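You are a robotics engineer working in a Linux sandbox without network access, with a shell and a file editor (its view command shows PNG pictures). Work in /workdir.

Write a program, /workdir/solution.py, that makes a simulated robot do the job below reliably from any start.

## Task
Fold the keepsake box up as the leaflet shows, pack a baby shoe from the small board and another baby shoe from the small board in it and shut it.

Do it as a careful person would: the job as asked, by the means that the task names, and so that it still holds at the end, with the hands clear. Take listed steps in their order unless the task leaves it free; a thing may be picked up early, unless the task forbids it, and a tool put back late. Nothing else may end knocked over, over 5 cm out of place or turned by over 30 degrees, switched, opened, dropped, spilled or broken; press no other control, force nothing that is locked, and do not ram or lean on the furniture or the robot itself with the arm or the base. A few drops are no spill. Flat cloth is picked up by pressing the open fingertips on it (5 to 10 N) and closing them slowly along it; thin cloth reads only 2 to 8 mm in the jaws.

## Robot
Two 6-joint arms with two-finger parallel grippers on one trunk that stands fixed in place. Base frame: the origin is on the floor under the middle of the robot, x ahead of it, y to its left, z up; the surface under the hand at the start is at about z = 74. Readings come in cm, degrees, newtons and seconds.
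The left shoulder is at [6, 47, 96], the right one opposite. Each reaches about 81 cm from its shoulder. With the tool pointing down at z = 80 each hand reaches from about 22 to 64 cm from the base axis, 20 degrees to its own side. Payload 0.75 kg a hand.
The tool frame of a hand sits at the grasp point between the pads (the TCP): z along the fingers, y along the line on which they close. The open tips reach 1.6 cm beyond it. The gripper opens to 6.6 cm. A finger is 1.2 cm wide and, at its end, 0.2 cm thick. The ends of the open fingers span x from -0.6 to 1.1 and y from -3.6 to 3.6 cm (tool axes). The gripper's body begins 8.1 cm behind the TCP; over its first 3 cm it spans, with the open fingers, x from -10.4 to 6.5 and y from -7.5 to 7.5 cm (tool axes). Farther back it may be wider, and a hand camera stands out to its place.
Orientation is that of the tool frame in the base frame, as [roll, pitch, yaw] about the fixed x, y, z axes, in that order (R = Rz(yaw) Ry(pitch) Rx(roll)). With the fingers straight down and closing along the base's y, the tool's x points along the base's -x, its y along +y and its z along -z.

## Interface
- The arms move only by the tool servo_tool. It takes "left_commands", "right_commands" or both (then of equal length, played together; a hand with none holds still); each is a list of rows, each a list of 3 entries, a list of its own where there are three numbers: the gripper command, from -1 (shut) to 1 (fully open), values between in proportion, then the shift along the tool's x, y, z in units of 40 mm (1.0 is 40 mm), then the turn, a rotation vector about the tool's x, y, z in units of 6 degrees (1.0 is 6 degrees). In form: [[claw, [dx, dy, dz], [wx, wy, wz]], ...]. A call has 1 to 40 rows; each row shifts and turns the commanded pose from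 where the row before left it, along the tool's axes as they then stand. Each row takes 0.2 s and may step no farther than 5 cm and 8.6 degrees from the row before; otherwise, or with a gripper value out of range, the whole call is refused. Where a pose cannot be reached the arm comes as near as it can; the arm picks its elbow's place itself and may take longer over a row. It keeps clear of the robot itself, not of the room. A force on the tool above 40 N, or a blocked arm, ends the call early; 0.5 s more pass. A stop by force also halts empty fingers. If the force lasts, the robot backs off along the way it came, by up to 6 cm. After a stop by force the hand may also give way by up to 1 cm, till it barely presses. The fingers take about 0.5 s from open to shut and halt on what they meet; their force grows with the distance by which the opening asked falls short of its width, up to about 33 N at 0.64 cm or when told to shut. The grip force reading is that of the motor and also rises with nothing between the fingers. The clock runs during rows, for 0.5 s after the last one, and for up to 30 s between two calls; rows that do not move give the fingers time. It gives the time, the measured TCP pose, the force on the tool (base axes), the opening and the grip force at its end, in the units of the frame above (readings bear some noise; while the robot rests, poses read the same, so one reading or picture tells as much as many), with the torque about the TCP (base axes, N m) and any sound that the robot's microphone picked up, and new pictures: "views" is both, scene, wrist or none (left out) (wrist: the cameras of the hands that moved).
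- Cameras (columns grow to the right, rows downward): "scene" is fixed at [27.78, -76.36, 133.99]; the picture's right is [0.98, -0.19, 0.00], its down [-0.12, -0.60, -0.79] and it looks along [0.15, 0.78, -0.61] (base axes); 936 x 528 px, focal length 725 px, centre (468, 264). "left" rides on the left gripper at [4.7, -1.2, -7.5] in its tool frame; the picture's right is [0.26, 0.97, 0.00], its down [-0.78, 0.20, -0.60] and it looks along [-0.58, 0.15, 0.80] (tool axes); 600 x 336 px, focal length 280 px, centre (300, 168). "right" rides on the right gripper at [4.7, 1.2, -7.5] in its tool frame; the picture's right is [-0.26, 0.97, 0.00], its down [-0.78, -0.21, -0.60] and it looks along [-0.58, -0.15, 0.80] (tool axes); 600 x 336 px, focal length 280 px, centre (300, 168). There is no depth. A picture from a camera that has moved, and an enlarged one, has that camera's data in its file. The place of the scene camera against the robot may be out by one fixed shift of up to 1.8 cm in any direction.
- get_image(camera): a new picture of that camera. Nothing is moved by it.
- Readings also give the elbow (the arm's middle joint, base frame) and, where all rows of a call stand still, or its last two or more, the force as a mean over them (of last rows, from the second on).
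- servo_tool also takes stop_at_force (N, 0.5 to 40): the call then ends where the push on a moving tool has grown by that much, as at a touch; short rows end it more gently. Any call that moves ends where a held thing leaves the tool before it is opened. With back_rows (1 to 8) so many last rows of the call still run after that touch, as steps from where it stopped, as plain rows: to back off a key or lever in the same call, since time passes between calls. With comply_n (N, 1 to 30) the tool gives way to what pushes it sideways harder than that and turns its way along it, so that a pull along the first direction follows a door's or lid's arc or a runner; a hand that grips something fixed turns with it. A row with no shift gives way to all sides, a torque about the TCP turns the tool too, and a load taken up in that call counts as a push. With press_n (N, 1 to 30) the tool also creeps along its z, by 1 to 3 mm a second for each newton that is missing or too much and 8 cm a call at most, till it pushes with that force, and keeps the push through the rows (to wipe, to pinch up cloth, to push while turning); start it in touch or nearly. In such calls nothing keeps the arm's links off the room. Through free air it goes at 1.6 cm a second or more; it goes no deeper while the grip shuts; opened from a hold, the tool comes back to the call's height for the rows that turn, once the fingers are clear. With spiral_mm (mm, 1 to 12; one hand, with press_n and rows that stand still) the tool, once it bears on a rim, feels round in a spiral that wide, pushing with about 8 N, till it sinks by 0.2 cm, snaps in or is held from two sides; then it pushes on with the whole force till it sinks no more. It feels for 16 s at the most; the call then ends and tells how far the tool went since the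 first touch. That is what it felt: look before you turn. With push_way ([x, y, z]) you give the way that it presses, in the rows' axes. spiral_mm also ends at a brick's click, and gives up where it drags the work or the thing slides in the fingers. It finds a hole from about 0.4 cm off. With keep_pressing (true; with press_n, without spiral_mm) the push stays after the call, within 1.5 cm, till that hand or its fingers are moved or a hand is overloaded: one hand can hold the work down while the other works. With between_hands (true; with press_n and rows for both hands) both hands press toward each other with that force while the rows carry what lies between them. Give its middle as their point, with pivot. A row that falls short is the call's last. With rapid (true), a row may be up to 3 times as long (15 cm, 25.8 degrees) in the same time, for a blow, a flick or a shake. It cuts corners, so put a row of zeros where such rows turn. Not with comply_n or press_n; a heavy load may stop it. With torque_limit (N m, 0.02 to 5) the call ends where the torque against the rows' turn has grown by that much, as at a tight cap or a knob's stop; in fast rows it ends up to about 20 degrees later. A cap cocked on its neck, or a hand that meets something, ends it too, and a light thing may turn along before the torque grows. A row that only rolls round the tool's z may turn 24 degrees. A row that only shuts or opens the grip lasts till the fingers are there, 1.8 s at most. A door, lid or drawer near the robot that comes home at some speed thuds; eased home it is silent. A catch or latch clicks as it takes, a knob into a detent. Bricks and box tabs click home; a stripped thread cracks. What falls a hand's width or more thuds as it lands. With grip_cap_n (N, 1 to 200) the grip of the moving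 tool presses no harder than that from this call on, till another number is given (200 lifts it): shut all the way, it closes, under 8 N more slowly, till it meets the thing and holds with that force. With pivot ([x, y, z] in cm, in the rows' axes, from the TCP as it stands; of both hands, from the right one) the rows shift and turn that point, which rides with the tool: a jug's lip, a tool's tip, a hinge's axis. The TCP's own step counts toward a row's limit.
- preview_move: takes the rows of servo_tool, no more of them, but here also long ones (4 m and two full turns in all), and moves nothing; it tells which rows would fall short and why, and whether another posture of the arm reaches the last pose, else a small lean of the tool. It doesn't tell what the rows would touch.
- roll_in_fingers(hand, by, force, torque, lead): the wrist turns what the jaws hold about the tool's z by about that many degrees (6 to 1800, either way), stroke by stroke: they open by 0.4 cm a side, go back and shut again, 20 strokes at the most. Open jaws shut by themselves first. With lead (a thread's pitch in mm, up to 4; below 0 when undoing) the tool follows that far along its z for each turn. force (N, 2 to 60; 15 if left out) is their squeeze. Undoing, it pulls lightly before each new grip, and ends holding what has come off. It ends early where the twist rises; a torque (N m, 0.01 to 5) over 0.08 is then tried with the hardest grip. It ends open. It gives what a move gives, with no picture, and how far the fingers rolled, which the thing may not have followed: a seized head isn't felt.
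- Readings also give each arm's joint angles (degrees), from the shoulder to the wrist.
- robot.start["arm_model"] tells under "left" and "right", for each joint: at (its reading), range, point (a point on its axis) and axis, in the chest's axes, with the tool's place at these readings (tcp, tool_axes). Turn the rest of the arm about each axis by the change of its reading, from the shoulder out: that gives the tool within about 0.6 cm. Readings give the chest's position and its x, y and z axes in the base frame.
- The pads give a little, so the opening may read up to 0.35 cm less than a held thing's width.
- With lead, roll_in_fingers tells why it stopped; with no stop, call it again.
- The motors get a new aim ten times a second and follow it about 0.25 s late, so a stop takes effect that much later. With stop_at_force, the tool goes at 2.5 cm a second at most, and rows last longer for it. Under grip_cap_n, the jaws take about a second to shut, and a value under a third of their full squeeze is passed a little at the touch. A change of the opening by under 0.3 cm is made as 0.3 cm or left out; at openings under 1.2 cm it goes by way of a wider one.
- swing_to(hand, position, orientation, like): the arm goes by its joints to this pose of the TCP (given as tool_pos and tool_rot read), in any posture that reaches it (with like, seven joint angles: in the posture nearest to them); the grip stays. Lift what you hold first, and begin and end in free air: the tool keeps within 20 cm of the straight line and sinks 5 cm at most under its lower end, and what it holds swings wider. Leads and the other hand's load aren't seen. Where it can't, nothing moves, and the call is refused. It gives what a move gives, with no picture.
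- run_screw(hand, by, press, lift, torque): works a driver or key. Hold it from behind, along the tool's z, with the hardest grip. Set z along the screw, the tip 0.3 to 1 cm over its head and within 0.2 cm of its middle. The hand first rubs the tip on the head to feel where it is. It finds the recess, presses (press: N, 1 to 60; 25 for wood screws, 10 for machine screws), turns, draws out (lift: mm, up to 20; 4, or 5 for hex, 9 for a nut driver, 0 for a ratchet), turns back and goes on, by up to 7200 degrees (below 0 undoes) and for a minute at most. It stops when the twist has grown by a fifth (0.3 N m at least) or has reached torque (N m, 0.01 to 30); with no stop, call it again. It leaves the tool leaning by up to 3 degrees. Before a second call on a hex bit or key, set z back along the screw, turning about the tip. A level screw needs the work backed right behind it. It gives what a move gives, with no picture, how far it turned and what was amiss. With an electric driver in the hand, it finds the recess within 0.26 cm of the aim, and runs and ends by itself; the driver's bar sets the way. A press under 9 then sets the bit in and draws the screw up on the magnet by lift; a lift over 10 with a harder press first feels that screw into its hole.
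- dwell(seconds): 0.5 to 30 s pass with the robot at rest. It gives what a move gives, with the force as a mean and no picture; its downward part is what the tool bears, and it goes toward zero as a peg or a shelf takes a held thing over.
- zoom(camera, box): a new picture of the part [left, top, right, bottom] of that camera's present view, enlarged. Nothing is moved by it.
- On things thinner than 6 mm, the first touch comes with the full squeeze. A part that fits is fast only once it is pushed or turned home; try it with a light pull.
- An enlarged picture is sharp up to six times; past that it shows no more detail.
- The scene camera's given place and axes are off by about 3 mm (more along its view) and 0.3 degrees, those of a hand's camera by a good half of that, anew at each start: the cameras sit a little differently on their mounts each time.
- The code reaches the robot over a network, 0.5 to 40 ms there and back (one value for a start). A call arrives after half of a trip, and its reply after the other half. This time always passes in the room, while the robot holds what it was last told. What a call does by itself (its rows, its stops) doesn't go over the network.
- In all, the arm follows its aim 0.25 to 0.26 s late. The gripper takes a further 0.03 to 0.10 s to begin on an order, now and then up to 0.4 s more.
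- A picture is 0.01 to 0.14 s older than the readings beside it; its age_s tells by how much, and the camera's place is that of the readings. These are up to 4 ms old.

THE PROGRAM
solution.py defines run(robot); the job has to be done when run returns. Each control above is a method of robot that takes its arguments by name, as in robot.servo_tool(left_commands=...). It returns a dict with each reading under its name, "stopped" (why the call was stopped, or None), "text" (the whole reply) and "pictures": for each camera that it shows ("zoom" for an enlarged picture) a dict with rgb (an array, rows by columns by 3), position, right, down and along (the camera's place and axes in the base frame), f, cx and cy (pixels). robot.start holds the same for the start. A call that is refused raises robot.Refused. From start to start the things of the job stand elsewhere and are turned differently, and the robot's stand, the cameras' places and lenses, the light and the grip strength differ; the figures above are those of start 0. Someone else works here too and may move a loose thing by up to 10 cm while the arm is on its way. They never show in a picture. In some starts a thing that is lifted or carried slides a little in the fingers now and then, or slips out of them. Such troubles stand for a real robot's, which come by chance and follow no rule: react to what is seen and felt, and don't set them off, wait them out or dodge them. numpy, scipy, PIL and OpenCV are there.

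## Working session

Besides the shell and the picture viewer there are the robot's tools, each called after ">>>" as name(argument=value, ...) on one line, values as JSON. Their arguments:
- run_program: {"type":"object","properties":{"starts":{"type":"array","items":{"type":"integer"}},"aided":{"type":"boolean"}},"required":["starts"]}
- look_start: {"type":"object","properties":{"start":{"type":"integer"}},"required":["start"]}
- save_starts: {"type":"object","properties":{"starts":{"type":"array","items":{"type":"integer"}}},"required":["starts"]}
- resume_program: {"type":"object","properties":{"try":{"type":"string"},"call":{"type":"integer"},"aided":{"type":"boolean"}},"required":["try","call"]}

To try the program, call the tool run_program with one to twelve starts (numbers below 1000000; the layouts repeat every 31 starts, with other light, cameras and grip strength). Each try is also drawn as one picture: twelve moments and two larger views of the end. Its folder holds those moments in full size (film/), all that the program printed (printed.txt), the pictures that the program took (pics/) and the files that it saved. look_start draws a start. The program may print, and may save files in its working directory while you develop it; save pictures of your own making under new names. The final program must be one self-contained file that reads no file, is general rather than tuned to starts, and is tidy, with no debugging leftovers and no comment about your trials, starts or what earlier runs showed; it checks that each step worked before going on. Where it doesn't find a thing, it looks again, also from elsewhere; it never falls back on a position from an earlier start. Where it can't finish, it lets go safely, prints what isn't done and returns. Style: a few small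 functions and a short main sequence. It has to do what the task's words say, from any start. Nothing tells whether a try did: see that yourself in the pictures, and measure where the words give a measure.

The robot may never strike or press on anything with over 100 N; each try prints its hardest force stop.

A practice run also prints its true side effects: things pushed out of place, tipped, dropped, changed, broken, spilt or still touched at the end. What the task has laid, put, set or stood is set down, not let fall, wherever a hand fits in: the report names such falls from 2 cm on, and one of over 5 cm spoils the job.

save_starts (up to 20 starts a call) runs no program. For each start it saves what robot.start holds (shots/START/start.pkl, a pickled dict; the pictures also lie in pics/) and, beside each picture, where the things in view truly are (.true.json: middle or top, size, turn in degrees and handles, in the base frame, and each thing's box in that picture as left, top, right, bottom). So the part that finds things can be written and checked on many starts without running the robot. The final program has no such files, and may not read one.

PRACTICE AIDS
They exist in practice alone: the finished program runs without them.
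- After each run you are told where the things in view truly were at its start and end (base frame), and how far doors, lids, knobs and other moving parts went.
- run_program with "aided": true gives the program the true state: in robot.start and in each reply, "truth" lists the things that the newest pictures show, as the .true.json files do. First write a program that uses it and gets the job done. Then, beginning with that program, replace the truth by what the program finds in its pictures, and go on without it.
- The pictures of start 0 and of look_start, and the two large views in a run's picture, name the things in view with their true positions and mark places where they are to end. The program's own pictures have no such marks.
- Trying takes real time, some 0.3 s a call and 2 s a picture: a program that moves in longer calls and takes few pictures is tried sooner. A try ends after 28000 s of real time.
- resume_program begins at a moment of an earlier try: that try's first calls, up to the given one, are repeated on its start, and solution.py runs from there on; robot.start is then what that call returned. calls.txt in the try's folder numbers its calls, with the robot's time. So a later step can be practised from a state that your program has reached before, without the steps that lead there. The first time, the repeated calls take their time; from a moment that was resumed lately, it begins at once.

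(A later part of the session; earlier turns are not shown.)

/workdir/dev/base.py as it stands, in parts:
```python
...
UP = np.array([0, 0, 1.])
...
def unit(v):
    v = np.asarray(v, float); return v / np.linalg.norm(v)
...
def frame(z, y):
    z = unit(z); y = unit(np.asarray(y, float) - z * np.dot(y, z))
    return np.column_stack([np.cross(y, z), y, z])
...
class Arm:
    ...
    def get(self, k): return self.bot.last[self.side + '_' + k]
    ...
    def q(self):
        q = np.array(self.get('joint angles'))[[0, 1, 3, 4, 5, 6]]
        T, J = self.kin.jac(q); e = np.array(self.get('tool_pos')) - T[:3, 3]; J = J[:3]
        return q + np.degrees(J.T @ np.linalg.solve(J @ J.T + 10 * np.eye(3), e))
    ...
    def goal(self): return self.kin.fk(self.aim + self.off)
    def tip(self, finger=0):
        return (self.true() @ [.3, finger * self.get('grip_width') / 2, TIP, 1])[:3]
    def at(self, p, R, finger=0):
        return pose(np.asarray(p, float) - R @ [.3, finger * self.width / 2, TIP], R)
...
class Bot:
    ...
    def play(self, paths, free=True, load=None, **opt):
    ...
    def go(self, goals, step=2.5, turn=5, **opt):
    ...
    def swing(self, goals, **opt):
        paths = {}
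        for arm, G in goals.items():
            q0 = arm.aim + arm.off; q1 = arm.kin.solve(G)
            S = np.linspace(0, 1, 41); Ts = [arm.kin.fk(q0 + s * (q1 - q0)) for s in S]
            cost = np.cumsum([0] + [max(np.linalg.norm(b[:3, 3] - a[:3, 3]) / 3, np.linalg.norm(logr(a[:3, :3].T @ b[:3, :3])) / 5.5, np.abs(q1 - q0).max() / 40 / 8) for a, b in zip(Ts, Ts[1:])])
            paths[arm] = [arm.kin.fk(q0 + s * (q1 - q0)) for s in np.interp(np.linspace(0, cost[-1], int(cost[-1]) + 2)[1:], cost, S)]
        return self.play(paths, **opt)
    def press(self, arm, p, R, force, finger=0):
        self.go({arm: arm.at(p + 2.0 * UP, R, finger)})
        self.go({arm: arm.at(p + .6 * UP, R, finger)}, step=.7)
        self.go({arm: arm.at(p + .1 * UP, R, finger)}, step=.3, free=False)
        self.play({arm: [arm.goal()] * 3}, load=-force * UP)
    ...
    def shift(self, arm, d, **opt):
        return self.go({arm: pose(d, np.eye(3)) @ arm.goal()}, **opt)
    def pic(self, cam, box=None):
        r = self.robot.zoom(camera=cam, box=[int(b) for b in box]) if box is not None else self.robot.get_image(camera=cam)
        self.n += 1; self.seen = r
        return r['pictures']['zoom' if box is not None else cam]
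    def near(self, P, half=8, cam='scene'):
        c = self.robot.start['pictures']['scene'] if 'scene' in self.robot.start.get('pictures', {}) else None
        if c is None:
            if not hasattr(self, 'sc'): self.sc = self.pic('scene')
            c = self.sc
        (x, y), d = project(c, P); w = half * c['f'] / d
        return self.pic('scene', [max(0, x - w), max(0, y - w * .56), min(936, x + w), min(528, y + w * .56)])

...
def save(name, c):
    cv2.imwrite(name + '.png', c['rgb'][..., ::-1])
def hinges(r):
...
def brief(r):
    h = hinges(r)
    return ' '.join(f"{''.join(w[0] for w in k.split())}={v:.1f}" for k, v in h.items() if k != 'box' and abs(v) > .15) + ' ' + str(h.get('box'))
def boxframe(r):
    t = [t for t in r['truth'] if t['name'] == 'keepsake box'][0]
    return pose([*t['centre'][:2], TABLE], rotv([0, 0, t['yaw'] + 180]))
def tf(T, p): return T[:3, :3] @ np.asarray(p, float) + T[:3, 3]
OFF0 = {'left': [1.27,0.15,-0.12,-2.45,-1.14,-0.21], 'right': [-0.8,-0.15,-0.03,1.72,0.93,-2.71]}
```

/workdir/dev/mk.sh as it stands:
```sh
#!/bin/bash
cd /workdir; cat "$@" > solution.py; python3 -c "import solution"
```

View /workdir/tmp/a.png

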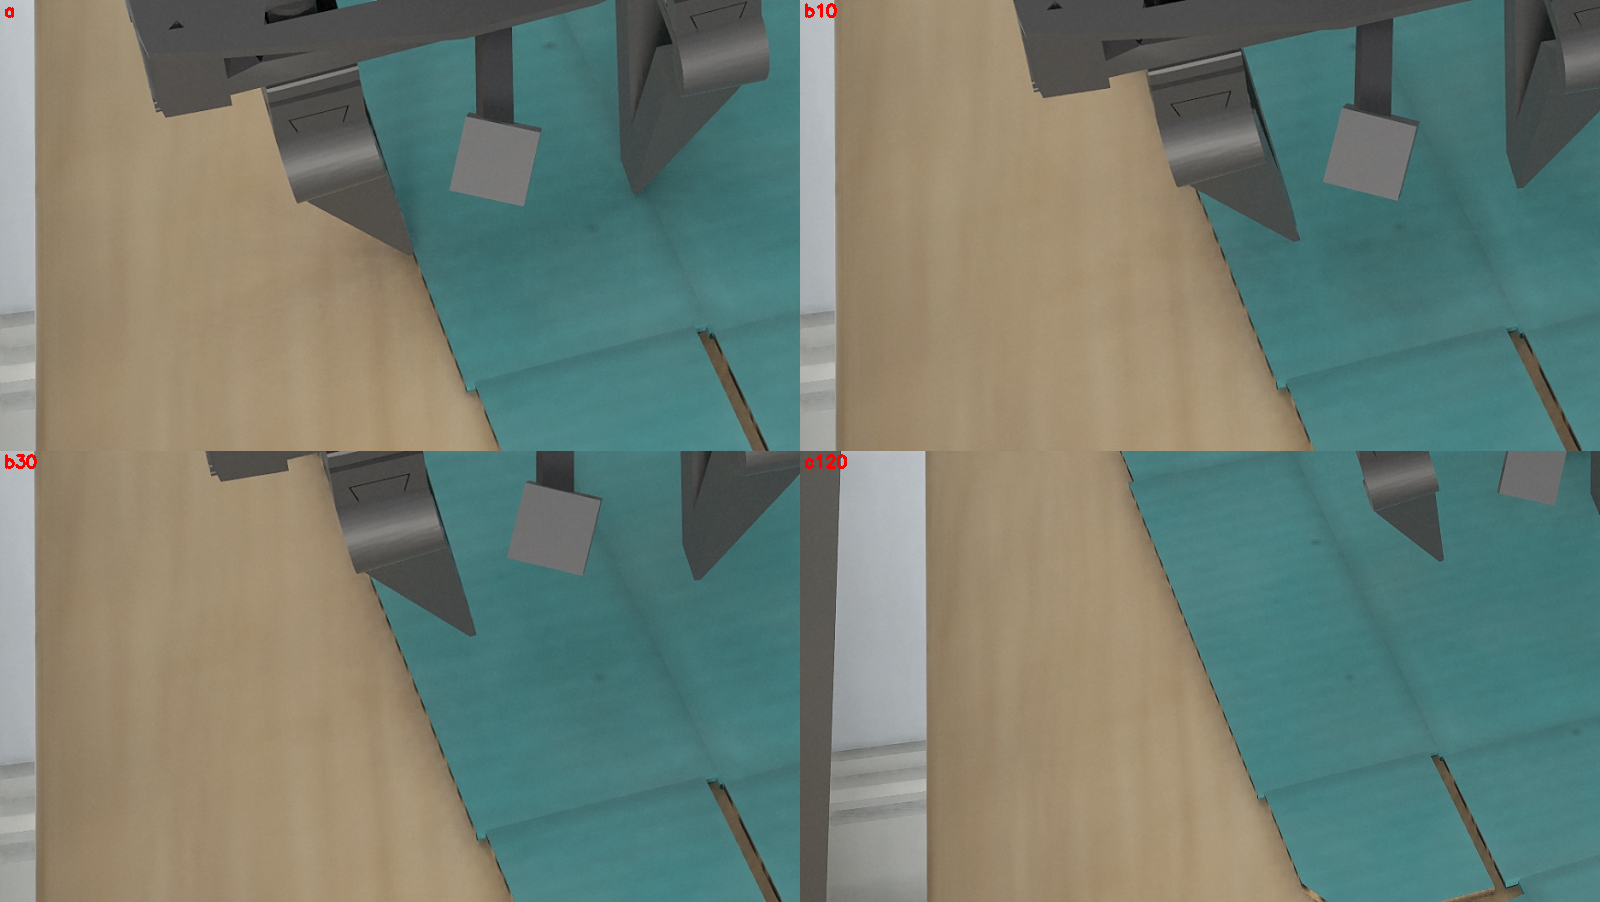

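```bash
cd /workdir; cat > dev/e5.py <<'EOF'
def run(robot):
    b=Bot(robot); L,R=b.L,b.R
    L.off=np.array(OFF0['left']); R.off=np.array(OFF0['right'])
    B=boxframe(robot.start); u,v=B[:3,0],B[:3,1]
    b.swing({R:R.at(tf(B,[0,-35,12]),frame(-UP,v))})
    b.pic('scene')
    L.width=0
    RL=frame(-UP-.7*v+.1*u,u)
    b.swing({L:L.at(tf(B,[1,1,10]),RL)})
    b.press(L,tf(B,[1,1,.3]),RL,20)
    R.width=6.6
    Rr=frame(-UP+.1*v+.2*u,-u); fg=1
    print('y',Rr[:,1],'x',Rr[:,0])
    def P(r,a): return tf(B,[-8.15-r*np.cos(np.radians(a)),-3,r*np.sin(np.radians(a))])
    def log(t): print(t,tf(np.linalg.inv(B),R.tip(fg)),np.array(R.get('ft_force')),brief(b.last))
    for F in (7,10,14):
        B=boxframe(b.last)
        p=P(6.2,0)
        b.swing({R:R.at(p+5*UP,Rr,fg)}); print(R.q())
        b.press(R,p,Rr,2,fg); log('down')
        b.go({R:R.at(P(5.5,0),Rr,fg)},step=.3,load=-2*UP+2*u); log('edge')
        b.play({R:[R.goal()]*3},load=-2*UP+F*u); log('push')
        save(f'a{F}',b.near(p,6))
        a=25; d=unit(P(0,0)-P(1,a))
        b.go({R:R.at(P(5.5,a),Rr,fg)},step=.6,load=d*F*.9); log(f'arc{a}')
        save(f'b{F}',b.near(p,9))
        if hinges(b.last)['right side']>10: break
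        b.shift(R,3*UP,load=0*UP)
    for a in (35,50):
        d=unit(P(0,0)-P(1,a))
        b.go({R:R.at(P(5.5,a),Rr,fg)},step=.3,load=d*(5 if a<45 else 2)); log(f'arc{a}')
    b.go({R:R.at(P(4,60),Rr,fg)},step=.5,load=0*UP); log('in')
    if hinges(b.last)['right side']<10: return
    for a in (90,105,120):
        b.go({R:R.at(P(4,a),Rr,fg)},step=.7); log(f'fold{a}')
        if a==120: save(f'c{a}',b.near(p,12))
        b.go({R:R.at(P(4.5,50),Rr,fg)},step=.7); log(f'back')
        b.last=robot.dwell(seconds=3); log('dwell')
    b.last=robot.dwell(seconds=25); log('dwell')
EOF
dev/mk.sh dev/base.py dev/e5.py
```

```text
(no output)
```

>>> run_program(starts=[0], aided=true)

```text
start 0: the program ran to its end; ended at 50 s after 43 calls; force stops 1, the hardest at 40 N; side effects: keepsake is still touched; picture: runs/012_start0/film.png
truly, at the start (base frame, cm): keepsake box middle [41.0, -1.6, 74.1], turned -171.0 degrees; baby shoe middle [44.2, 27.9, 76.2], turned -68.0 degrees; keepsake box inside top [41.0, -1.8, 74.3], turned -171.0 degrees; baby shoe middle [30.9, 23.5, 76.2], turned -73.0 degrees; keepsake box right side middle [30.2, -3.4, 74.1], turned to -0.0 degrees (shut 90.0, open 0.0); keepsake box right back ear middle [32.0, -14.0, 74.1], turned to 0.0 degrees (shut 90.0, open 0.0); keepsake box back wall middle [42.8, -12.4, 74.1], turned to -0.0 degrees (shut 90.0, open 0.0); keepsake box right front ear middle [28.5, 7.2, 74.1], turned to -0.0 degrees (shut 90.0, open 0.0); keepsake box right lid wing middle [34.9, -24.6, 74.1], turned to 0.0 degrees (shut 90.0, open 0.0); keepsake box lid middle [44.5, -22.6, 74.1], turned to 0.0 degrees (shut 90.0, open 0.0); keepsake box front wall middle [39.2, 9.2, 74.1], turned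 to -0.0 degrees (shut 90.0, open 0.0); keepsake box left side middle [51.8, 0.2, 74.1], turned to -0.0 degrees (shut 90.0, open 0.0); keepsake box left back ear middle [53.5, -10.4, 74.1], turned to 0.0 degrees (shut 90.0, open 0.0); keepsake box wall top middle [38.7, 12.2, 74.1], turned to -0.0 degrees (shut 90.0, open 0.0); small board middle [37.5, 25.8, 74.2], turned -71.0 degrees; keepsake box inner wall middle [38.2, 15.2, 74.1], turned to -0.0 degrees (shut 90.0, open 0.0)
truly, at the end (base frame, cm): keepsake box middle [41.7, -1.3, 74.1], turned -169.0 degrees; baby shoe middle [44.2, 27.9, 76.2], turned -68.0 degrees; keepsake box inside top [41.8, -1.5, 74.3], turned -169.0 degrees; baby shoe middle [30.9, 23.5, 76.2], turned -73.0 degrees; keepsake box right side middle [31.0, -3.5, 74.2], turned to 0.4 degrees (shut 90.0, open 0.0); keepsake box front wall middle [39.6, 9.4, 74.2], turned to 0.1 degrees (shut 90.0, open 0.0); keepsake box right back ear middle [33.2, -14.0, 74.2], turned to 0.4 degrees (shut 90.0, open 0.0); keepsake box left side middle [52.4, 0.8, 74.2], turned to 0.2 degrees (shut 90.0, open 0.0); keepsake box wall top middle [39.0, 12.4, 74.2], turned to -0.0 degrees (shut 90.0, open 0.0); keepsake box back wall middle [43.9, -12.0, 74.2], turned to 0.0 degrees (shut 90.0, open 0.0); keepsake box left front ear middle [50.3, 11.4, 74.2], turned to 0.2 degrees (shut 90.0, open 0.0); keepsake box right front ear middle [28.9, 7.1, 74.2], turned to 0.2 degrees (shut 90.0, open 0.0); keepsake box inner wall middle [38.4, 15.4, 74.2], turned to -0.0 degrees (shut 90.0, open 0.0); keepsake box left back ear middle [54.5, -9.7, 74.2], turned to 0.3 degrees (shut 90.0, open 0.0); keepsake box right lid wing middle [36.3, -24.5, 74.2], turned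 to 0.0 degrees (shut 90.0, open 0.0); keepsake box lid middle [45.9, -22.2, 74.2], turned to -0.0 degrees (shut 90.0, open 0.0)
truly, parts that move: keepsake box right side turns from 90 (shut) to 0 (open) degrees: -0 at the start, -0 to 1 on the way, 0.4 at the end; keepsake box right back ear turns from 90 (shut) to 0 (open) degrees: 0 at the start, 0 to 0.4 on the way, 0.4 at the end; keepsake box back wall turns from 90 (shut) to 0 (open) degrees: -0 at the start, -0 to -0 on the way, 0 at the end; keepsake box right front ear turns from 90 (shut) to 0 (open) degrees: -0 at the start, -0 to 0.2 on the way, 0.2 at the end; keepsake box right lid wing turns from 90 (shut) to 0 (open) degrees: 0 at the start, 0 to 0 on the way, 0 at the end; keepsake box lid turns from 90 (shut) to 0 (open) degrees: 0 at the start, 0 to 0 on the way, -0 at the end; keepsake box front wall turns from 90 (shut) to 0 (open) degrees: -0 at the start, -0 to 0.1 on the way, 0.1 at the end; keepsake box left side turns from 90 (shut) to 0 (open) degrees: -0 at the start, -0 to 0.2 on the way, 0.2 at the end
y [-0.97 -0.13 -0.19] x [ 0.16 -0.98 -0.1 ]
[ 62.61  30.01  99.2  -11.7   40.02 -27.1 ]
down [-14.22  -3.06   0.21] [ 1.  -0.7  7.2]  ([41.0, -1.6, 74.1], -171.0, 0)
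edge [-14.01  -2.93   0.18] [-5.9 -5.5  7.8]  ([41.0, -1.6, 74.1], -171.0, 0)
push [-13.61  -2.94   0.22] [-8.5 -2.6  0.4]  ([41.0, -1.6, 74.1], -171.0, 0)
arc25 [-11.9   -3.81   2.34] [ 0.4 -0.2 -1.9] rs=1.0 ([41.0, -1.6, 74.1], -170.0, 0)
[ 62.11  28.96  99.51 -10.4   39.82 -28.3 ]
down [-14.4   -3.04   0.16] [-0.6 -0.5  8.5] rs=1.0 ([41.0, -1.6, 74.1], -170.0, 0)
edge [-14.19  -2.91   0.19] [-6.9 -6.4 10.5] rs=1.0 ([41.0, -1.6, 74.1], -170.0, 0)
push [-13.57  -2.95   0.25] [-9.3 -1.4 -0.8] rs=1.0 ([41.0, -1.5, 74.1], -170.0, 0)
arc25 [-11.5   -4.06   2.28] [ 0.1  0.2 -1.4] rs=1.0 ([41.1, -1.5, 74.1], -170.0, 0)
[ 61.88  29.39  99.1  -10.01  39.6  -28.8 ]
down [-14.35  -2.92   0.2 ] [-0.1 -0.6  8.8] rs=1.0 ([41.1, -1.5, 74.1], -170.0, 0)
edge [-14.25  -2.88   0.19] [-7.1 -7.1  9.4] rs=1.0 ([41.1, -1.5, 74.1], -170.0, 0)
STOP 36 stopped in row 3 (left hand): the force on the tool passed its limit at 40 N (the readings are from after the stop); the commanded pose is now the measured one
push [-13.31  -3.1    0.28] [ 0.2  0.3 -0.9] rs=0.4 rbe=0.4 ls=0.2 lfe=0.2 rfe=0.2 lbe=0.3 ([41.7, -1.3, 74.1], -169.0, 0)
arc25 [-14.76  -3.21   0.93] [ 0.5  0.2 -1.9] rs=0.4 rbe=0.4 ls=0.2 lfe=0.2 rfe=0.2 lbe=0.3 ([41.7, -1.3, 74.1], -169.0, 0)
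arc35 [-11.7   -3.49   3.34] [-1.2 -2.9  1.2] rs=0.4 rbe=0.4 ls=0.2 lfe=0.2 rfe=0.2 lbe=0.3 ([41.7, -1.3, 74.1], -169.0, 0)
arc50 [-11.51  -3.16   4.14] [-0.1  0.3 -2.3] rs=0.4 rbe=0.4 ls=0.2 lfe=0.2 rfe=0.2 lbe=0.3 ([41.7, -1.3, 74.1], -169.0, 0)
in [-10.01  -2.93   3.73] [-1.3 -1.9  0.1] rs=0.4 rbe=0.4 ls=0.2 lfe=0.2 rfe=0.2 lbe=0.3 ([41.7, -1.3, 74.1], -169.0, 0)
```

```bash
cd /workdir; cat > dev/e5.py <<'EOF'
def run(robot):
    b=Bot(robot); L,R=b.L,b.R
    L.off=np.array(OFF0['left']); R.off=np.array(OFF0['right'])
    B=boxframe(robot.start); u,v=B[:3,0],B[:3,1]
    b.swing({R:R.at(tf(B,[0,-35,12]),frame(-UP,v))})
    b.pic('scene')
    L.width=0
    RL=frame(-UP-.6*v+.1*u,u)
    b.swing({L:L.at(tf(B,[1,1,10]),RL)})
    b.press(L,tf(B,[1,1,.3]),RL,14); print('left',L.get('ft_force'),L.q())
    R.width=6.6; fg=1
    def P(r,a): return tf(B,[-8.15-r*np.cos(np.radians(a)),-3,r*np.sin(np.radians(a))])
    def log(t): print(t,tf(np.linalg.inv(B),R.tip(fg)),np.array(R.get('ft_force')),np.array(L.get('ft_force')),brief(b.last)[:30])
    for tl,F in ((.1,9),(.3,9),(.1,5)):
        Rr=frame(-UP+.0*v+tl*u,-u)
        B=boxframe(b.last)
        p=P(6.2,0)
        b.swing({R:R.at(p+5*UP,Rr,fg)}); print(R.q())
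        b.press(R,p,Rr,2,fg); log('down')
        b.go({R:R.at(P(5.5,0),Rr,fg)},step=.3,load=-2*UP+2*u); log('edge')
        b.play({R:[R.goal()]*3},load=-4*UP+F*u); log('push')
        for i in range(4):
            b.play({R:[R.goal()]},load=(i-3)*UP+F*u); log('ease')
        for i in range(25):
            b.shift(R,.1*UP); log(f'up{i}')
            if tf(np.linalg.inv(B),R.tip(fg))[0]>-12.8 and hinges(b.last)['right side']<3: break
        if hinges(b.last)['right side']>10: break
        b.shift(R,3*UP,load=0*UP)
EOF
dev/mk.sh dev/base.py dev/e5.py
```

```text
(no output)
```

>>> run_program(starts=[0], aided=true)

```text
start 0: the program ran to its end; ended at 74 s after 78 calls; force stops 0; side effects: keepsake is still touched; picture: runs/013_start0/film.png
truly, at the start (base frame, cm): keepsake box middle [41.0, -1.6, 74.1], turned -171.0 degrees; baby shoe middle [44.2, 27.9, 76.2], turned -68.0 degrees; keepsake box inside top [41.0, -1.8, 74.3], turned -171.0 degrees; baby shoe middle [30.9, 23.5, 76.2], turned -73.0 degrees; keepsake box right side middle [30.2, -3.4, 74.1], turned to -0.0 degrees (shut 90.0, open 0.0); keepsake box right back ear middle [32.0, -14.0, 74.1], turned to 0.0 degrees (shut 90.0, open 0.0); keepsake box back wall middle [42.8, -12.4, 74.1], turned to -0.0 degrees (shut 90.0, open 0.0); keepsake box right front ear middle [28.5, 7.2, 74.1], turned to -0.0 degrees (shut 90.0, open 0.0); keepsake box right lid wing middle [34.9, -24.6, 74.1], turned to 0.0 degrees (shut 90.0, open 0.0); keepsake box lid middle [44.5, -22.6, 74.1], turned to 0.0 degrees (shut 90.0, open 0.0); keepsake box front wall middle [39.2, 9.2, 74.1], turned to -0.0 degrees (shut 90.0, open 0.0); keepsake box left side middle [51.8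, 0.2, 74.1], turned to -0.0 degrees (shut 90.0, open 0.0); keepsake box left back ear middle [53.5, -10.4, 74.1], turned to 0.0 degrees (shut 90.0, open 0.0); keepsake box wall top middle [38.7, 12.2, 74.1], turned to -0.0 degrees (shut 90.0, open 0.0); small board middle [37.5, 25.8, 74.2], turned -71.0 degrees; keepsake box inner wall middle [38.2, 15.2, 74.1], turned to -0.0 degrees (shut 90.0, open 0.0)
truly, at the end (base frame, cm): keepsake box middle [41.5, -1.4, 74.1], turned -169.0 degrees; baby shoe middle [44.2, 27.9, 76.2], turned -68.0 degrees; keepsake box inside top [41.5, -1.6, 74.3], turned -169.0 degrees; baby shoe middle [30.9, 23.5, 76.2], turned -73.0 degrees; keepsake box right side middle [30.8, -3.4, 74.2], turned to 0.1 degrees (shut 90.0, open 0.0); keepsake box front wall middle [39.4, 9.3, 74.1], turned to 0.0 degrees (shut 90.0, open 0.0); keepsake box right back ear middle [32.8, -14.0, 74.2], turned to 0.2 degrees (shut 90.0, open 0.0); keepsake box left side middle [52.2, 0.7, 74.2], turned to 0.0 degrees (shut 90.0, open 0.0); keepsake box wall top middle [38.9, 12.4, 74.2], turned to -0.0 degrees (shut 90.0, open 0.0); keepsake box back wall middle [43.6, -12.1, 74.1], turned to 0.0 degrees (shut 90.0, open 0.0); keepsake box left front ear middle [50.2, 11.2, 74.2], turned to 0.1 degrees (shut 90.0, open 0.0); keepsake box right front ear middle [28.8, 7.1, 74.2], turned to 0.1 degrees (shut 90.0, open 0.0); keepsake box inner wall middle [38.3, 15.4, 74.2], turned to -0.0 degrees (shut 90.0, open 0.0); keepsake box left back ear middle [54.2, -9.9, 74.2], turned to 0.2 degrees (shut 90.0, open 0.0); keepsake box right lid wing middle [35.9, -24.5, 74.2], turned to 0.0 degrees (shut 90.0, open 0.0); keepsake box lid middle [45.5,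 -22.3, 74.2], turned to -0.0 degrees (shut 90.0, open 0.0)
truly, parts that move: keepsake box right side turns from 90 (shut) to 0 (open) degrees: -0 at the start, -0 to 8.4 on the way, 0.1 at the end; keepsake box right back ear turns from 90 (shut) to 0 (open) degrees: 0 at the start, 0 to 0.2 on the way, 0.2 at the end; keepsake box back wall turns from 90 (shut) to 0 (open) degrees: -0 at the start, -0 to -0 on the way, 0 at the end; keepsake box right front ear turns from 90 (shut) to 0 (open) degrees: -0 at the start, -0 to 0.1 on the way, 0.1 at the end; keepsake box right lid wing turns from 90 (shut) to 0 (open) degrees: 0 at the start, 0 to 0 on the way, 0 at the end; keepsake box lid turns from 90 (shut) to 0 (open) degrees: 0 at the start, 0 to 0 on the way, -0 at the end; keepsake box front wall turns from 90 (shut) to 0 (open) degrees: -0 at the start, -0 to -0 on the way, 0 at the end; keepsake box left side turns from 90 (shut) to 0 (open) degrees: -0 at the start, -0 to -0 on the way, 0 at the end
4 -2.3] [ 2.8 -1.2 17.3] rs=1.8 rbe=0.2 lbe=0.2 ([41.5,
up5 [-13.54  -2.97   0.37] [-7.7  1.5 -2.6] [ 2.9 -1.1 16.2] rs=2.5 rbe=0.2 lbe=0.2 ([41.5,
up6 [-13.54  -2.98   0.41] [-6.6  0.8 -2.8] [ 1.3 -1.5 17.7] rs=2.9 rbe=0.2 lbe=0.2 ([41.5,
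up7 [-13.53  -3.02   0.53] [-6.6  1.2 -3.3] [ 2.1 -1.2 16.6] rs=4.1 rbe=0.2 lbe=0.2 ([41.5,
up8 [-13.52  -3.02   0.55] [-7.1  0.1 -2.7] [ 2.2  0.2 17. ] rs=4.3 rbe=0.2 lbe=0.2 ([41.5,
up9 [-13.52  -3.     0.62] [-6.9  0.3 -2.5] [ 2.9 -0.2 17.6] rs=5.3 rbe=0.2 lbe=0.2 ([41.5,
up10 [-13.51  -3.03   0.75] [-6.2  2.  -3.1] [ 2.7 -0.9 17.2] rs=6.1 rbe=0.2 lbe=0.2 ([41.5,
up11 [-11.72  -4.13   1.31] [ 0.5 -0.7 -0.8] [ 1.5  0.9 19.2] rs=0.5 rbe=0.2 lbe=0.2 ([41.5,
[ 61.    33.89  89.94  -7.5   51.83 -33.  ]
down [-14.17  -2.7    0.1 ] [1.1 2.6 5.5] [ 2.  -1.3 16.4] rs=0.5 rbe=0.2 lbe=0.2 ([41.5,
edge [-14.04  -2.72   0.11] [-4.2 -2.7  3.8] [ 2.2 -2.5 16.9] rs=0.5 rbe=0.2 lbe=0.2 ([41.5,
push [-13.72  -2.75   0.1 ] [-7.7 -5.3  6.6] [ 2.7 -1.  16.5] rs=0.5 rbe=0.2 lbe=0.2 ([41.5,
ease [-13.7   -2.75   0.1 ] [-6.1 -1.3  1.5] [ 2.4 -0.7 17.4] rs=0.5 rbe=0.2 lbe=0.2 ([41.5,
ease [-13.69  -2.75   0.11] [-5.8 -2.4 -1. ] [ 2.2 -0.9 18.5] rs=0.5 rbe=0.2 lbe=0.2 ([41.5,
ease [-13.68  -2.75   0.11] [-5.5 -2.7 -0.7] [ 1.1  0.  18. ] rs=0.5 rbe=0.2 lbe=0.2 ([41.5,
ease [-13.67  -2.75   0.11] [-4.6 -1.7 -1.4] [ 2.2  0.8 18.3] rs=0.6 rbe=0.2 lbe=0.2 ([41.5,
up0 [-13.68  -2.74   0.12] [-6.3  0.6 -2.8] [ 1.2 -0.6 17. ] rs=0.6 rbe=0.2 lbe=0.2 ([41.5,
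up1 [-13.68  -2.75   0.13] [-3.9  0.4 -2.1] [ 2.5 -0.7 17.5] rs=0.7 rbe=0.2 lbe=0.2 ([41.5,
up2 [-13.66  -2.74   0.19] [-4.8  1.9 -1.7] [ 1.4 -0.7 17.8] rs=1.2 rbe=0.2 lbe=0.2 ([41.5,
up3 [-13.67  -2.75   0.24] [-3.8  1.1 -3.4] [ 2.2 -0.5 17.7] rs=1.9 rbe=0.2 lbe=0.2 ([41.5,
up4 [-13.64  -2.75   0.36] [-4.3  1.9 -2.6] [ 2.  -1.4 17.2] rs=3.4 rbe=0.2 lbe=0.2 ([41.5,
up5 [-13.66  -2.74   0.51] [-4.6  1.3 -3.7] [ 1.9 -0.6 17.6] rs=4.5 rbe=0.2 lbe=0.2 ([41.5,
up6 [-13.66  -2.76   0.6 ] [-3.9  1.2 -3. ] [ 1.6 -0.7 16.8] rs=5.5 rbe=0.2 lbe=0.2 ([41.5,
up7 [-13.65  -2.75   0.69] [-3.8  1.7 -3.7] [ 2.3 -0.2 17.9] rs=6.3 rbe=0.2 lbe=0.2 ([41.5,
up8 [-13.66  -2.78   0.74] [-3.6  1.6 -3.9] [ 1.7 -0.5 17.9] rs=7.0 rbe=0.2 lbe=0.2 ([41.5,
up9 [-13.63  -2.75   0.82] [-2.8  0.5 -3.4] [ 2.5 -0.4 18. ] rs=7.8 rbe=0.2 lbe=0.2 ([41.5,
up10 [-13.62  -2.75   0.87] [-4.   1.3 -3.1] [ 1.9 -1.1 17.6] rs=8.4 rbe=0.2 lbe=0.2 ([41.5,
up11 [-12.56  -3.51   1.31] [ 0.5  0.7 -2.3] [ 1.1  0.6 18.8] rbe=0.2 lbe=0.2 ([41.5, -1.4,
```

```bash
cd /workdir; cat runs/013_start0/printed.txt | head -60
```

```text
left [-0.7, 0.3, 19.0] [ 47.71  46.82  82.31  31.7   25.41 -55.1 ]
[ 62.39  34.15  91.41  -9.    50.83 -30.9 ]
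down [-14.19  -2.93   0.11] [0.2 0.6 4.4] [ 1.1 -1.1 17.8]  ([41.0, -1.6, 74.1], -171.0, 
edge [-13.89  -2.89   0.11] [-2.6 -2.8  3.3] [ 0.4 -0.5 16.5]  ([41.0, -1.6, 74.1], -171.0, 
push [-13.66  -2.88   0.11] [-9.3 -2.1  5.9] [ 2.1 -1.5 16. ]  ([41.0, -1.6, 74.1], -171.0, 
ease [-13.62  -2.89   0.11] [-8.6 -1.7 -0.2] [ 2.2 -1.5 17.9]  ([41.0, -1.6, 74.1], -170.0, 
ease [-13.46  -2.94   0.12] [-8.8 -2.9 -0.9] [ 1.3 -0.3 17.2]  ([41.1, -1.6, 74.1], -170.0, 
ease [-13.44  -2.94   0.14] [-9.1 -2.4 -1.8] [ 2.6 -0.8 16.6] rs=0.2 ([41.1, -1.5, 74.1], -1
ease [-13.27  -2.9    0.12] [-7.  -0.6 -1.4] [ 1.5  0.1 16.4] rs=0.2 rbe=0.2 lbe=0.2 ([41.3,
up0 [-13.26  -2.91   0.14] [-6.7  0.5 -1.5] [ 1.2 -1.4 17. ] rs=0.4 rbe=0.2 lbe=0.2 ([41.3,
up1 [-13.24  -2.94   0.23] [-5.7  1.4 -3.5] [ 1.7 -1.  16.8] rs=1.2 rbe=0.2 lbe=0.2 ([41.3,
up2 [-13.23  -2.93   0.31] [-5.6  1.1 -3.1] [ 1.9 -0.6 17.2] rs=2.0 rbe=0.2 lbe=0.2 ([41.3,
up3 [-13.24  -2.93   0.41] [-6.   2.5 -2.6] [ 1.3 -0.3 17.5] rs=3.1 rbe=0.2 lbe=0.2 ([41.3,
up4 [-13.23  -2.92   0.52] [-6.6  1.7 -3.2] [ 2.  -0.1 16.5] rs=4.4 rbe=0.2 lbe=0.2 ([41.3,
up5 [-13.23  -2.93   0.57] [-5.8  1.3 -3.4] [ 3.  -1.4 17.3] rs=4.9 rbe=0.2 lbe=0.2 ([41.3,
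up6 [-13.19  -2.96   0.68] [-5.5  1.9 -3.9] [ 0.9 -1.  16.7] rs=6.0 rbe=0.2 lbe=0.2 ([41.3,
up7 [-13.19  -2.97   0.7 ] [-5.6  1.2 -3.6] [ 2.3 -0.8 17.4] rs=6.2 rbe=0.2 lbe=0.2 ([41.4,
up8 [-13.19  -2.97   0.79] [-5.2  1.9 -3.3] [ 1.7 -1.2 16.9] rs=7.2 rbe=0.2 lbe=0.2 ([41.4,
up9 [-13.05  -3.08   0.99] [-1.3  1.2 -2.2] [ 0.7 -1.1 17.9] rs=0.2 rbe=0.2 lbe=0.2 ([41.4,
up10 [-11.55  -3.91   1.4 ] [ 0.2  0.4 -0.9] [ 0.3 -0.2 19.1] rs=0.2 rbe=0.2 lbe=0.2 ([41.4,
[ 65.53  30.44  96.9  -21.19  43.82 -18.4 ]
down [-14.45  -2.98   0.15] [-0.8 -1.4  7.5] [ 1.8  0.1 17.9] rs=0.2 rbe=0.2 lbe=0.2 ([41.4,
edge [-14.33  -2.92   0.16] [-7.4 -7.  11.1] [ 1.5 -1.2 16.1] rs=0.2 rbe=0.2 lbe=0.2 ([41.4,
push [-13.72  -2.93   0.15] [-7.6 -1.8  5.7] [ 2.6 -3.  16.9] rs=0.2 rbe=0.2 lbe=0.2 ([41.4,
ease [-13.65  -2.91   0.15] [-10.3  -2.6   1.9] [ 2.3  0.7 17.7] rs=0.2 rbe=0.2 lbe=0.2 ([41.4,
ease [-13.63  -2.93   0.15] [-8.1 -0.9 -0.6] [ 2.7  0.2 17.1] rs=0.2 rbe=0.2 lbe=0.2 ([41.4,
ease [-13.62  -2.94   0.16] [-8.3 -1.9 -1. ] [ 2.4 -0.2 17.3] rs=0.3 rbe=0.2 lbe=0.2 ([41.4,
ease [-13.6   -2.94   0.18] [-9.8 -2.4 -1.2] [ 2.8 -1.1 18.7] rs=0.5 rbe=0.2 lbe=0.2 ([41.4,
up0 [-13.6   -2.95   0.2 ] [-7.6 -1.1 -0.9] [ 2.6 -0.9 17.2] rs=0.7 rbe=0.2 lbe=0.2 ([41.4,
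up1 [-13.59  -2.95   0.21] [-7.6 -0.9 -1.1] [ 1.9 -0.6 17.7] rs=0.8 rbe=0.2 lbe=0.2 ([41.4,
up2 [-13.58  -2.96   0.22] [-6.6  0.  -2. ] [ 2.1 -0.6 16.3] rs=0.9 rbe=0.2 lbe=0.2 ([41.4,
up3 [-13.57  -2.96   0.23] [-7.6  1.2 -2.6] [ 3.5 -1.5 16.2] rs=1.0 rbe=0.2 lbe=0.2 ([41.4,
up4 [-13.55  -2.98   0.3 ] [-7.4  1.4 -2.3] [ 2.8 -1.2 17.3] rs=1.8 rbe=0.2 lbe=0.2 ([41.5,
up5 [-13.54  -2.97   0.37] [-7.7  1.5 -2.6] [ 2.9 -1.1 16.2] rs=2.5 rbe=0.2 lbe=0.2 ([41.5,
up6 [-13.54  -2.98   0.41] [-6.6  0.8 -2.8] [ 1.3 -1.5 17.7] rs=2.9 rbe=0.2 lbe=0.2 ([41.5,
up7 [-13.53  -3.02   0.53] [-6.6  1.2 -3.3] [ 2.1 -1.2 16.6] rs=4.1 rbe=0.2 lbe=0.2 ([41.5,
up8 [-13.52  -3.02   0.55] [-7.1  0.1 -2.7] [ 2.2  0.2 17. ] rs=4.3 rbe=0.2 lbe=0.2 ([41.5,
up9 [-13.52  -3.     0.62] [-6.9  0.3 -2.5] [ 2.9 -0.2 17.6] rs=5.3 rbe=0.2 lbe=0.2 ([41.5,
up10 [-13.51  -3.03   0.75] [-6.2  2.  -3.1] [ 2.7 -0.9 17.2] rs=6.1 rbe=0.2 lbe=0.2 ([41.5,
up11 [-11.72  -4.13   1.31] [ 0.5 -0.7 -0.8] [ 1.5  0.9 19.2] rs=0.5 rbe=0.2 lbe=0.2 ([41.5,
[ 61.    33.89  89.94  -7.5   51.83 -33.  ]
down [-14.17  -2.7    0.1 ] [1.1 2.6 5.5] [ 2.  -1.3 16.4] rs=0.5 rbe=0.2 lbe=0.2 ([41.5,
edge [-14.04  -2.72   0.11] [-4.2 -2.7  3.8] [ 2.2 -2.5 16.9] rs=0.5 rbe=0.2 lbe=0.2 ([41.5,
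push [-13.72  -2.75   0.1 ] [-7.7 -5.3  6.6] [ 2.7 -1.  16.5] rs=0.5 rbe=0.2 lbe=0.2 ([41.5,
ease [-13.7   -2.75   0.1 ] [-6.1 -1.3  1.5] [ 2.4 -0.7 17.4] rs=0.5 rbe=0.2 lbe=0.2 ([41.5,
ease [-13.69  -2.75   0.11] [-5.8 -2.4 -1. ] [ 2.2 -0.9 18.5] rs=0.5 rbe=0.2 lbe=0.2 ([41.5,
ease [-13.68  -2.75   0.11] [-5.5 -2.7 -0.7] [ 1.1  0.  18. ] rs=0.5 rbe=0.2 lbe=0.2 ([41.5,
ease [-13.67  -2.75   0.11] [-4.6 -1.7 -1.4] [ 2.2  0.8 18.3] rs=0.6 rbe=0.2 lbe=0.2 ([41.5,
up0 [-13.68  -2.74   0.12] [-6.3  0.6 -2.8] [ 1.2 -0.6 17. ] rs=0.6 rbe=0.2 lbe=0.2 ([41.5,
up1 [-13.68  -2.75   0.13] [-3.9  0.4 -2.1] [ 2.5 -0.7 17.5] rs=0.7 rbe=0.2 lbe=0.2 ([41.5,
up2 [-13.66  -2.74   0.19] [-4.8  1.9 -1.7] [ 1.4 -0.7 17.8] rs=1.2 rbe=0.2 lbe=0.2 ([41.5,
up3 [-13.67  -2.75   0.24] [-3.8  1.1 -3.4] [ 2.2 -0.5 17.7] rs=1.9 rbe=0.2 lbe=0.2 ([41.5,
up4 [-13.64  -2.75   0.36] [-4.3  1.9 -2.6] [ 2.  -1.4 17.2] rs=3.4 rbe=0.2 lbe=0.2 ([41.5,
up5 [-13.66  -2.74   0.51] [-4.6  1.3 -3.7] [ 1.9 -0.6 17.6] rs=4.5 rbe=0.2 lbe=0.2 ([41.5,
up6 [-13.66  -2.76   0.6 ] [-3.9  1.2 -3. ] [ 1.6 -0.7 16.8] rs=5.5 rbe=0.2 lbe=0.2 ([41.5,
up7 [-13.65  -2.75   0.69] [-3.8  1.7 -3.7] [ 2.3 -0.2 17.9] rs=6.3 rbe=0.2 lbe=0.2 ([41.5,
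up8 [-13.66  -2.78   0.74] [-3.6  1.6 -3.9] [ 1.7 -0.5 17.9] rs=7.0 rbe=0.2 lbe=0.2 ([41.5,
up9 [-13.63  -2.75   0.82] [-2.8  0.5 -3.4] [ 2.5 -0.4 18. ] rs=7.8 rbe=0.2 lbe=0.2 ([41.5,
up10 [-13.62  -2.75   0.87] [-4.   1.3 -3.1] [ 1.9 -1.1 17.6] rs=8.4 rbe=0.2 lbe=0.2 ([41.5,
up11 [-12.56  -3.51   1.31] [ 0.5  0.7 -2.3] [ 1.1  0.6 18.8] rbe=0.2 lbe=0.2 ([41.5, -1.4, 
```

```bash
cd /workdir; cat > dev/e6.py <<'EOF'
def run(robot):
    b=Bot(robot); L,R=b.L,b.R
    L.off=np.array(OFF0['left']); R.off=np.array(OFF0['right'])
    B=boxframe(robot.start); u,v=B[:3,0],B[:3,1]
    b.swing({R:R.at(tf(B,[0,-35,12]),frame(-UP,v))})
    b.pic('scene')
    R.width=0
    RR=frame(-UP+.45*v+.1*u,-u)
    b.swing({R:R.at(tf(B,[0,-2,10]),RR)})
    b.press(R,tf(B,[0,-2,.3]),RR,14)
    L.width=6.6
    Rl=frame(-UP-.1*v,v); fg=1
    def P(r,a): return tf(B,[0,8.15+r*np.cos(np.radians(a)),r*np.sin(np.radians(a))])
    def log(t): print(t,tf(np.linalg.inv(B),L.tip(fg)),np.array(L.get('ft_force')),brief(b.last)[:34])
    F=8
    B=boxframe(b.last)
    p=P(12.3,0)
    b.swing({L:L.at(p+7*UP,Rl,fg)}); print(L.q())
    b.press(L,p,Rl,2,fg); log('down')
    b.go({L:L.at(P(11.6,0),Rl,fg)},step=.3,load=-2*UP-2*v); log('edge')
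    b.play({L:[L.goal()]*3},load=-3*UP-F*v); log('push')
    for a in list(range(0,20,2))+list(range(20,60,5)):
        d=unit(P(0,0)-P(1,a))
        b.go({L:L.at(P(11.6,a),Rl,fg)},step=.3,load=d*F*min(1,1.4-a/60)); log(f'arc{a}')
        if a>8 and hinges(b.last)['front wall']<2: return
    b.go({L:L.at(P(8,60),Rl,fg)},step=.5,load=0*UP); log('in')
    b.go({L:L.at(P(11,20),Rl,fg)},step=.5,load=0*UP); log('out')
    b.last=robot.dwell(seconds=10); log('dwell')
EOF
dev/mk.sh dev/base.py dev/e6.py
```

```text
(no output)
```

>>> run_program(starts=[0], aided=true)

```text
start 0: the program ran to its end; ended at 29 s after 23 calls; force stops 0; side effects: keepsake is still touched; picture: runs/014_start0/film.png
truly, at the start (base frame, cm): keepsake box middle [41.0, -1.6, 74.1], turned -171.0 degrees; baby shoe middle [44.2, 27.9, 76.2], turned -68.0 degrees; keepsake box inside top [41.0, -1.8, 74.3], turned -171.0 degrees; baby shoe middle [30.9, 23.5, 76.2], turned -73.0 degrees; keepsake box right side middle [30.2, -3.4, 74.1], turned to -0.0 degrees (shut 90.0, open 0.0); keepsake box right back ear middle [32.0, -14.0, 74.1], turned to 0.0 degrees (shut 90.0, open 0.0); keepsake box back wall middle [42.8, -12.4, 74.1], turned to -0.0 degrees (shut 90.0, open 0.0); keepsake box right front ear middle [28.5, 7.2, 74.1], turned to -0.0 degrees (shut 90.0, open 0.0); keepsake box right lid wing middle [34.9, -24.6, 74.1], turned to 0.0 degrees (shut 90.0, open 0.0); keepsake box lid middle [44.5, -22.6, 74.1], turned to 0.0 degrees (shut 90.0, open 0.0); keepsake box front wall middle [39.2, 9.2, 74.1], turned to -0.0 degrees (shut 90.0, open 0.0); keepsake box left side middle [51.8, 0.2, 74.1], turned to -0.0 degrees (shut 90.0, open 0.0);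 keepsake box left back ear middle [53.5, -10.4, 74.1], turned to 0.0 degrees (shut 90.0, open 0.0); keepsake box wall top middle [38.7, 12.2, 74.1], turned to -0.0 degrees (shut 90.0, open 0.0); small board middle [37.5, 25.8, 74.2], turned -71.0 degrees; keepsake box inner wall middle [38.2, 15.2, 74.1], turned to -0.0 degrees (shut 90.0, open 0.0)
truly, at the end (base frame, cm): keepsake box middle [41.0, -1.7, 74.1], turned -171.0 degrees; baby shoe middle [44.2, 27.9, 76.2], turned -68.0 degrees; baby shoe middle [30.9, 23.5, 76.2], turned -73.0 degrees; keepsake box wall top middle [38.8, 12.2, 74.2], turned to 0.0 degrees (shut 90.0, open 0.0); keepsake box inner wall middle [38.3, 15.2, 74.2], turned to 0.2 degrees (shut 90.0, open 0.0); keepsake box front wall middle [39.3, 9.1, 74.2], turned to 0.2 degrees (shut 90.0, open 0.0); keepsake box back wall middle [42.8, -12.5, 74.1], turned to 0.1 degrees (shut 90.0, open 0.0); keepsake box right side middle [30.3, -3.4, 74.1], turned to 0.0 degrees (shut 90.0, open 0.0); keepsake box left side middle [51.8, 0.1, 74.1], turned to 0.0 degrees (shut 90.0, open 0.0); keepsake box right front ear middle [28.5, 7.2, 74.2], turned to -0.0 degrees (shut 90.0, open 0.0); keepsake box left front ear middle [50.1, 10.7, 74.2], turned to -0.0 degrees (shut 90.0, open 0.0); small board middle [37.5, 25.8, 74.2], turned -71.0 degrees; keepsake box right back ear middle [32.0, -14.0, 74.2], turned to 0.0 degrees (shut 90.0, open 0.0); keepsake box left back ear middle [53.5, -10.5, 74.2], turned to 0.0 degrees (shut 90.0, open 0.0); keepsake box lid middle [44.5, -22.7, 74.2], turned to -0.0 degrees (shut 90.0, open 0.0); keepsake box right lid wing middle [34.8, -24.6, 74.2], turned to 0.0 degrees (shut 90.0, open 0.0)
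truly, parts that move: keepsake box right side turns from 90 (shut) to 0 (open) degrees: -0 at the start, -0 to -0 on the way, 0 at the end; keepsake box right back ear turns from 90 (shut) to 0 (open) degrees: 0 at the start, 0 to 0 on the way, 0 at the end; keepsake box back wall turns from 90 (shut) to 0 (open) degrees: -0 at the start, -0 to 0.1 on the way, 0.1 at the end; keepsake box right front ear turns from 90 (shut) to 0 (open) degrees: -0 at the start, -0 to -0 on the way, -0 at the end; keepsake box right lid wing turns from 90 (shut) to 0 (open) degrees: 0 at the start, 0 to 0 on the way, 0 at the end; keepsake box lid turns from 90 (shut) to 0 (open) degrees: 0 at the start, 0 to 0 on the way, -0 at the end; keepsake box front wall turns from 90 (shut) to 0 (open) degrees: -0 at the start, -0 to 7.9 on the way, 0.2 at the end; keepsake box left side turns from 90 (shut) to 0 (open) degrees: -0 at the start, -0 to -0 on the way, 0 at the end
[41.39 27.41 97.73  6.29 51.92 49.5 ]
down [ 0.13 20.27  0.03] [1.3 0.6 9. ]  ([41.0, -1.6, 74.1], -171.0, 0)
edge [ 0.01 19.64  0.02] [-3.3  4.1  3.4]  ([41.0, -1.6, 74.1], -171.0, 0)
push [ 0.02 19.52  0.03] [-2.7  7.8 -1.4]  ([41.0, -1.6, 74.1], -171.0, 0)
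arc0 [ 0.04 19.5   0.07] [-2.7  8.1 -1.5] fw=0.3 ([41.0, -1.6, 74.1], -171.0
arc2 [ 0.08 19.48  0.25] [-1.4  7.7 -2.1] fw=1.2 ([41.0, -1.6, 74.1], -171.0
arc4 [ 0.08 19.46  0.67] [-2.3  7.4 -2.1] iw=0.5 wt=0.8 fw=2.5 ([41.0, -1.6,
arc6 [ 0.09 19.41  1.15] [-1.   5.8 -1.1] iw=1.9 wt=2.2 fw=3.4 ([41.0, -1.6,
arc8 [ 0.14 19.34  1.54] [ 0.1  6.5 -2.1] iw=3.5 wt=3.9 fw=4.0 ([41.0, -1.7,
arc10 [ 0.14 19.27  1.93] [-1.1  5.5 -1.6] iw=4.4 wt=4.8 fw=5.1 ([41.0, -1.7,
arc12 [ 0.14 19.15  2.5 ] [-1.2  5.1 -2. ] iw=5.4 wt=6.0 fw=6.8 ([41.0, -1.7,
arc14 [ 0.13 19.1   2.75] [ 0.8  4.5 -1.2] iw=5.6 wt=6.2 fw=7.9 ([41.0, -1.7,
arc16 [-0.61 17.93  3.43] [ 0.   0.1 -1.5] iw=0.2 fw=0.2 ([41.0, -1.7, 74.1],
```

```bash
cd /workdir; cat > dev/e5.py <<'EOF'
def run(robot):
    b=Bot(robot); L,R=b.L,b.R
    L.off=np.array(OFF0['left']); R.off=np.array(OFF0['right'])
    B=boxframe(robot.start); u,v=B[:3,0],B[:3,1]
    b.swing({R:R.at(tf(B,[0,-35,12]),frame(-UP,v))})
    b.pic('scene')
    L.width=0
    RL=frame(-UP-.6*v+.1*u,u)
    b.swing({L:L.at(tf(B,[1,1,10]),RL)})
    b.press(L,tf(B,[1,1,.3]),RL,14)
    R.width=6.6; fg=1
    def P(r,a): return tf(B,[-8.15-r*np.cos(np.radians(a)),-3,r*np.sin(np.radians(a))])
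    def log(t): print(t,tf(np.linalg.inv(B),R.tip(fg)),np.array(R.get('ft_force')),brief(b.last)[:20])
    Rr=frame(-UP+.1*u,-u)
    # friction on the card
    p=tf(B,[-5,-3,.3]); b.swing({R:R.at(p+5*UP,Rr,fg)})
    b.press(R,p,Rr,8,fg); log('fr')
    for d in (1,-1):
        for i in range(3):
            b.shift(R,d*v*1.2,step=.4); log(f'slide{d}')
    b.shift(R,3*UP,load=0*UP)
    b.pic('scene')
    for k,(tl,F) in enumerate(((.1,6),)):
        B=boxframe(b.last)
        p=P(6.2,0)
        b.swing({R:R.at(p+5*UP,Rr,fg)})
        b.press(R,p,Rr,2,fg); log('down')
        b.go({R:R.at(P(5.5,0),Rr,fg)},step=.3,load=-2*UP+2*u); log('edge')
        b.play({R:[R.goal()]*3},load=-2*UP+F*u); log('push')
        save('a0',b.near(P(5.5,0),2.5)); save('w0',b.pic('right',[330,130,480,215]))
        b.play({R:[R.goal()]*2},load=F*u); log('ease')
        for i in range(25):
            b.shift(R,.1*UP); log(f'up{i}')
            h=hinges(b.last)['right side']
            if i in (5,8,10,11,12,13): save(f'a{i}',b.near(P(5.5,0),2.5)); save(f'w{i}',b.pic('right',[330,130,480,215]))
            if tf(np.linalg.inv(B),R.tip(fg))[0]>-12.8 and h<3: break
EOF
dev/mk.sh dev/base.py dev/e5.py
```

```text
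(no output)
```

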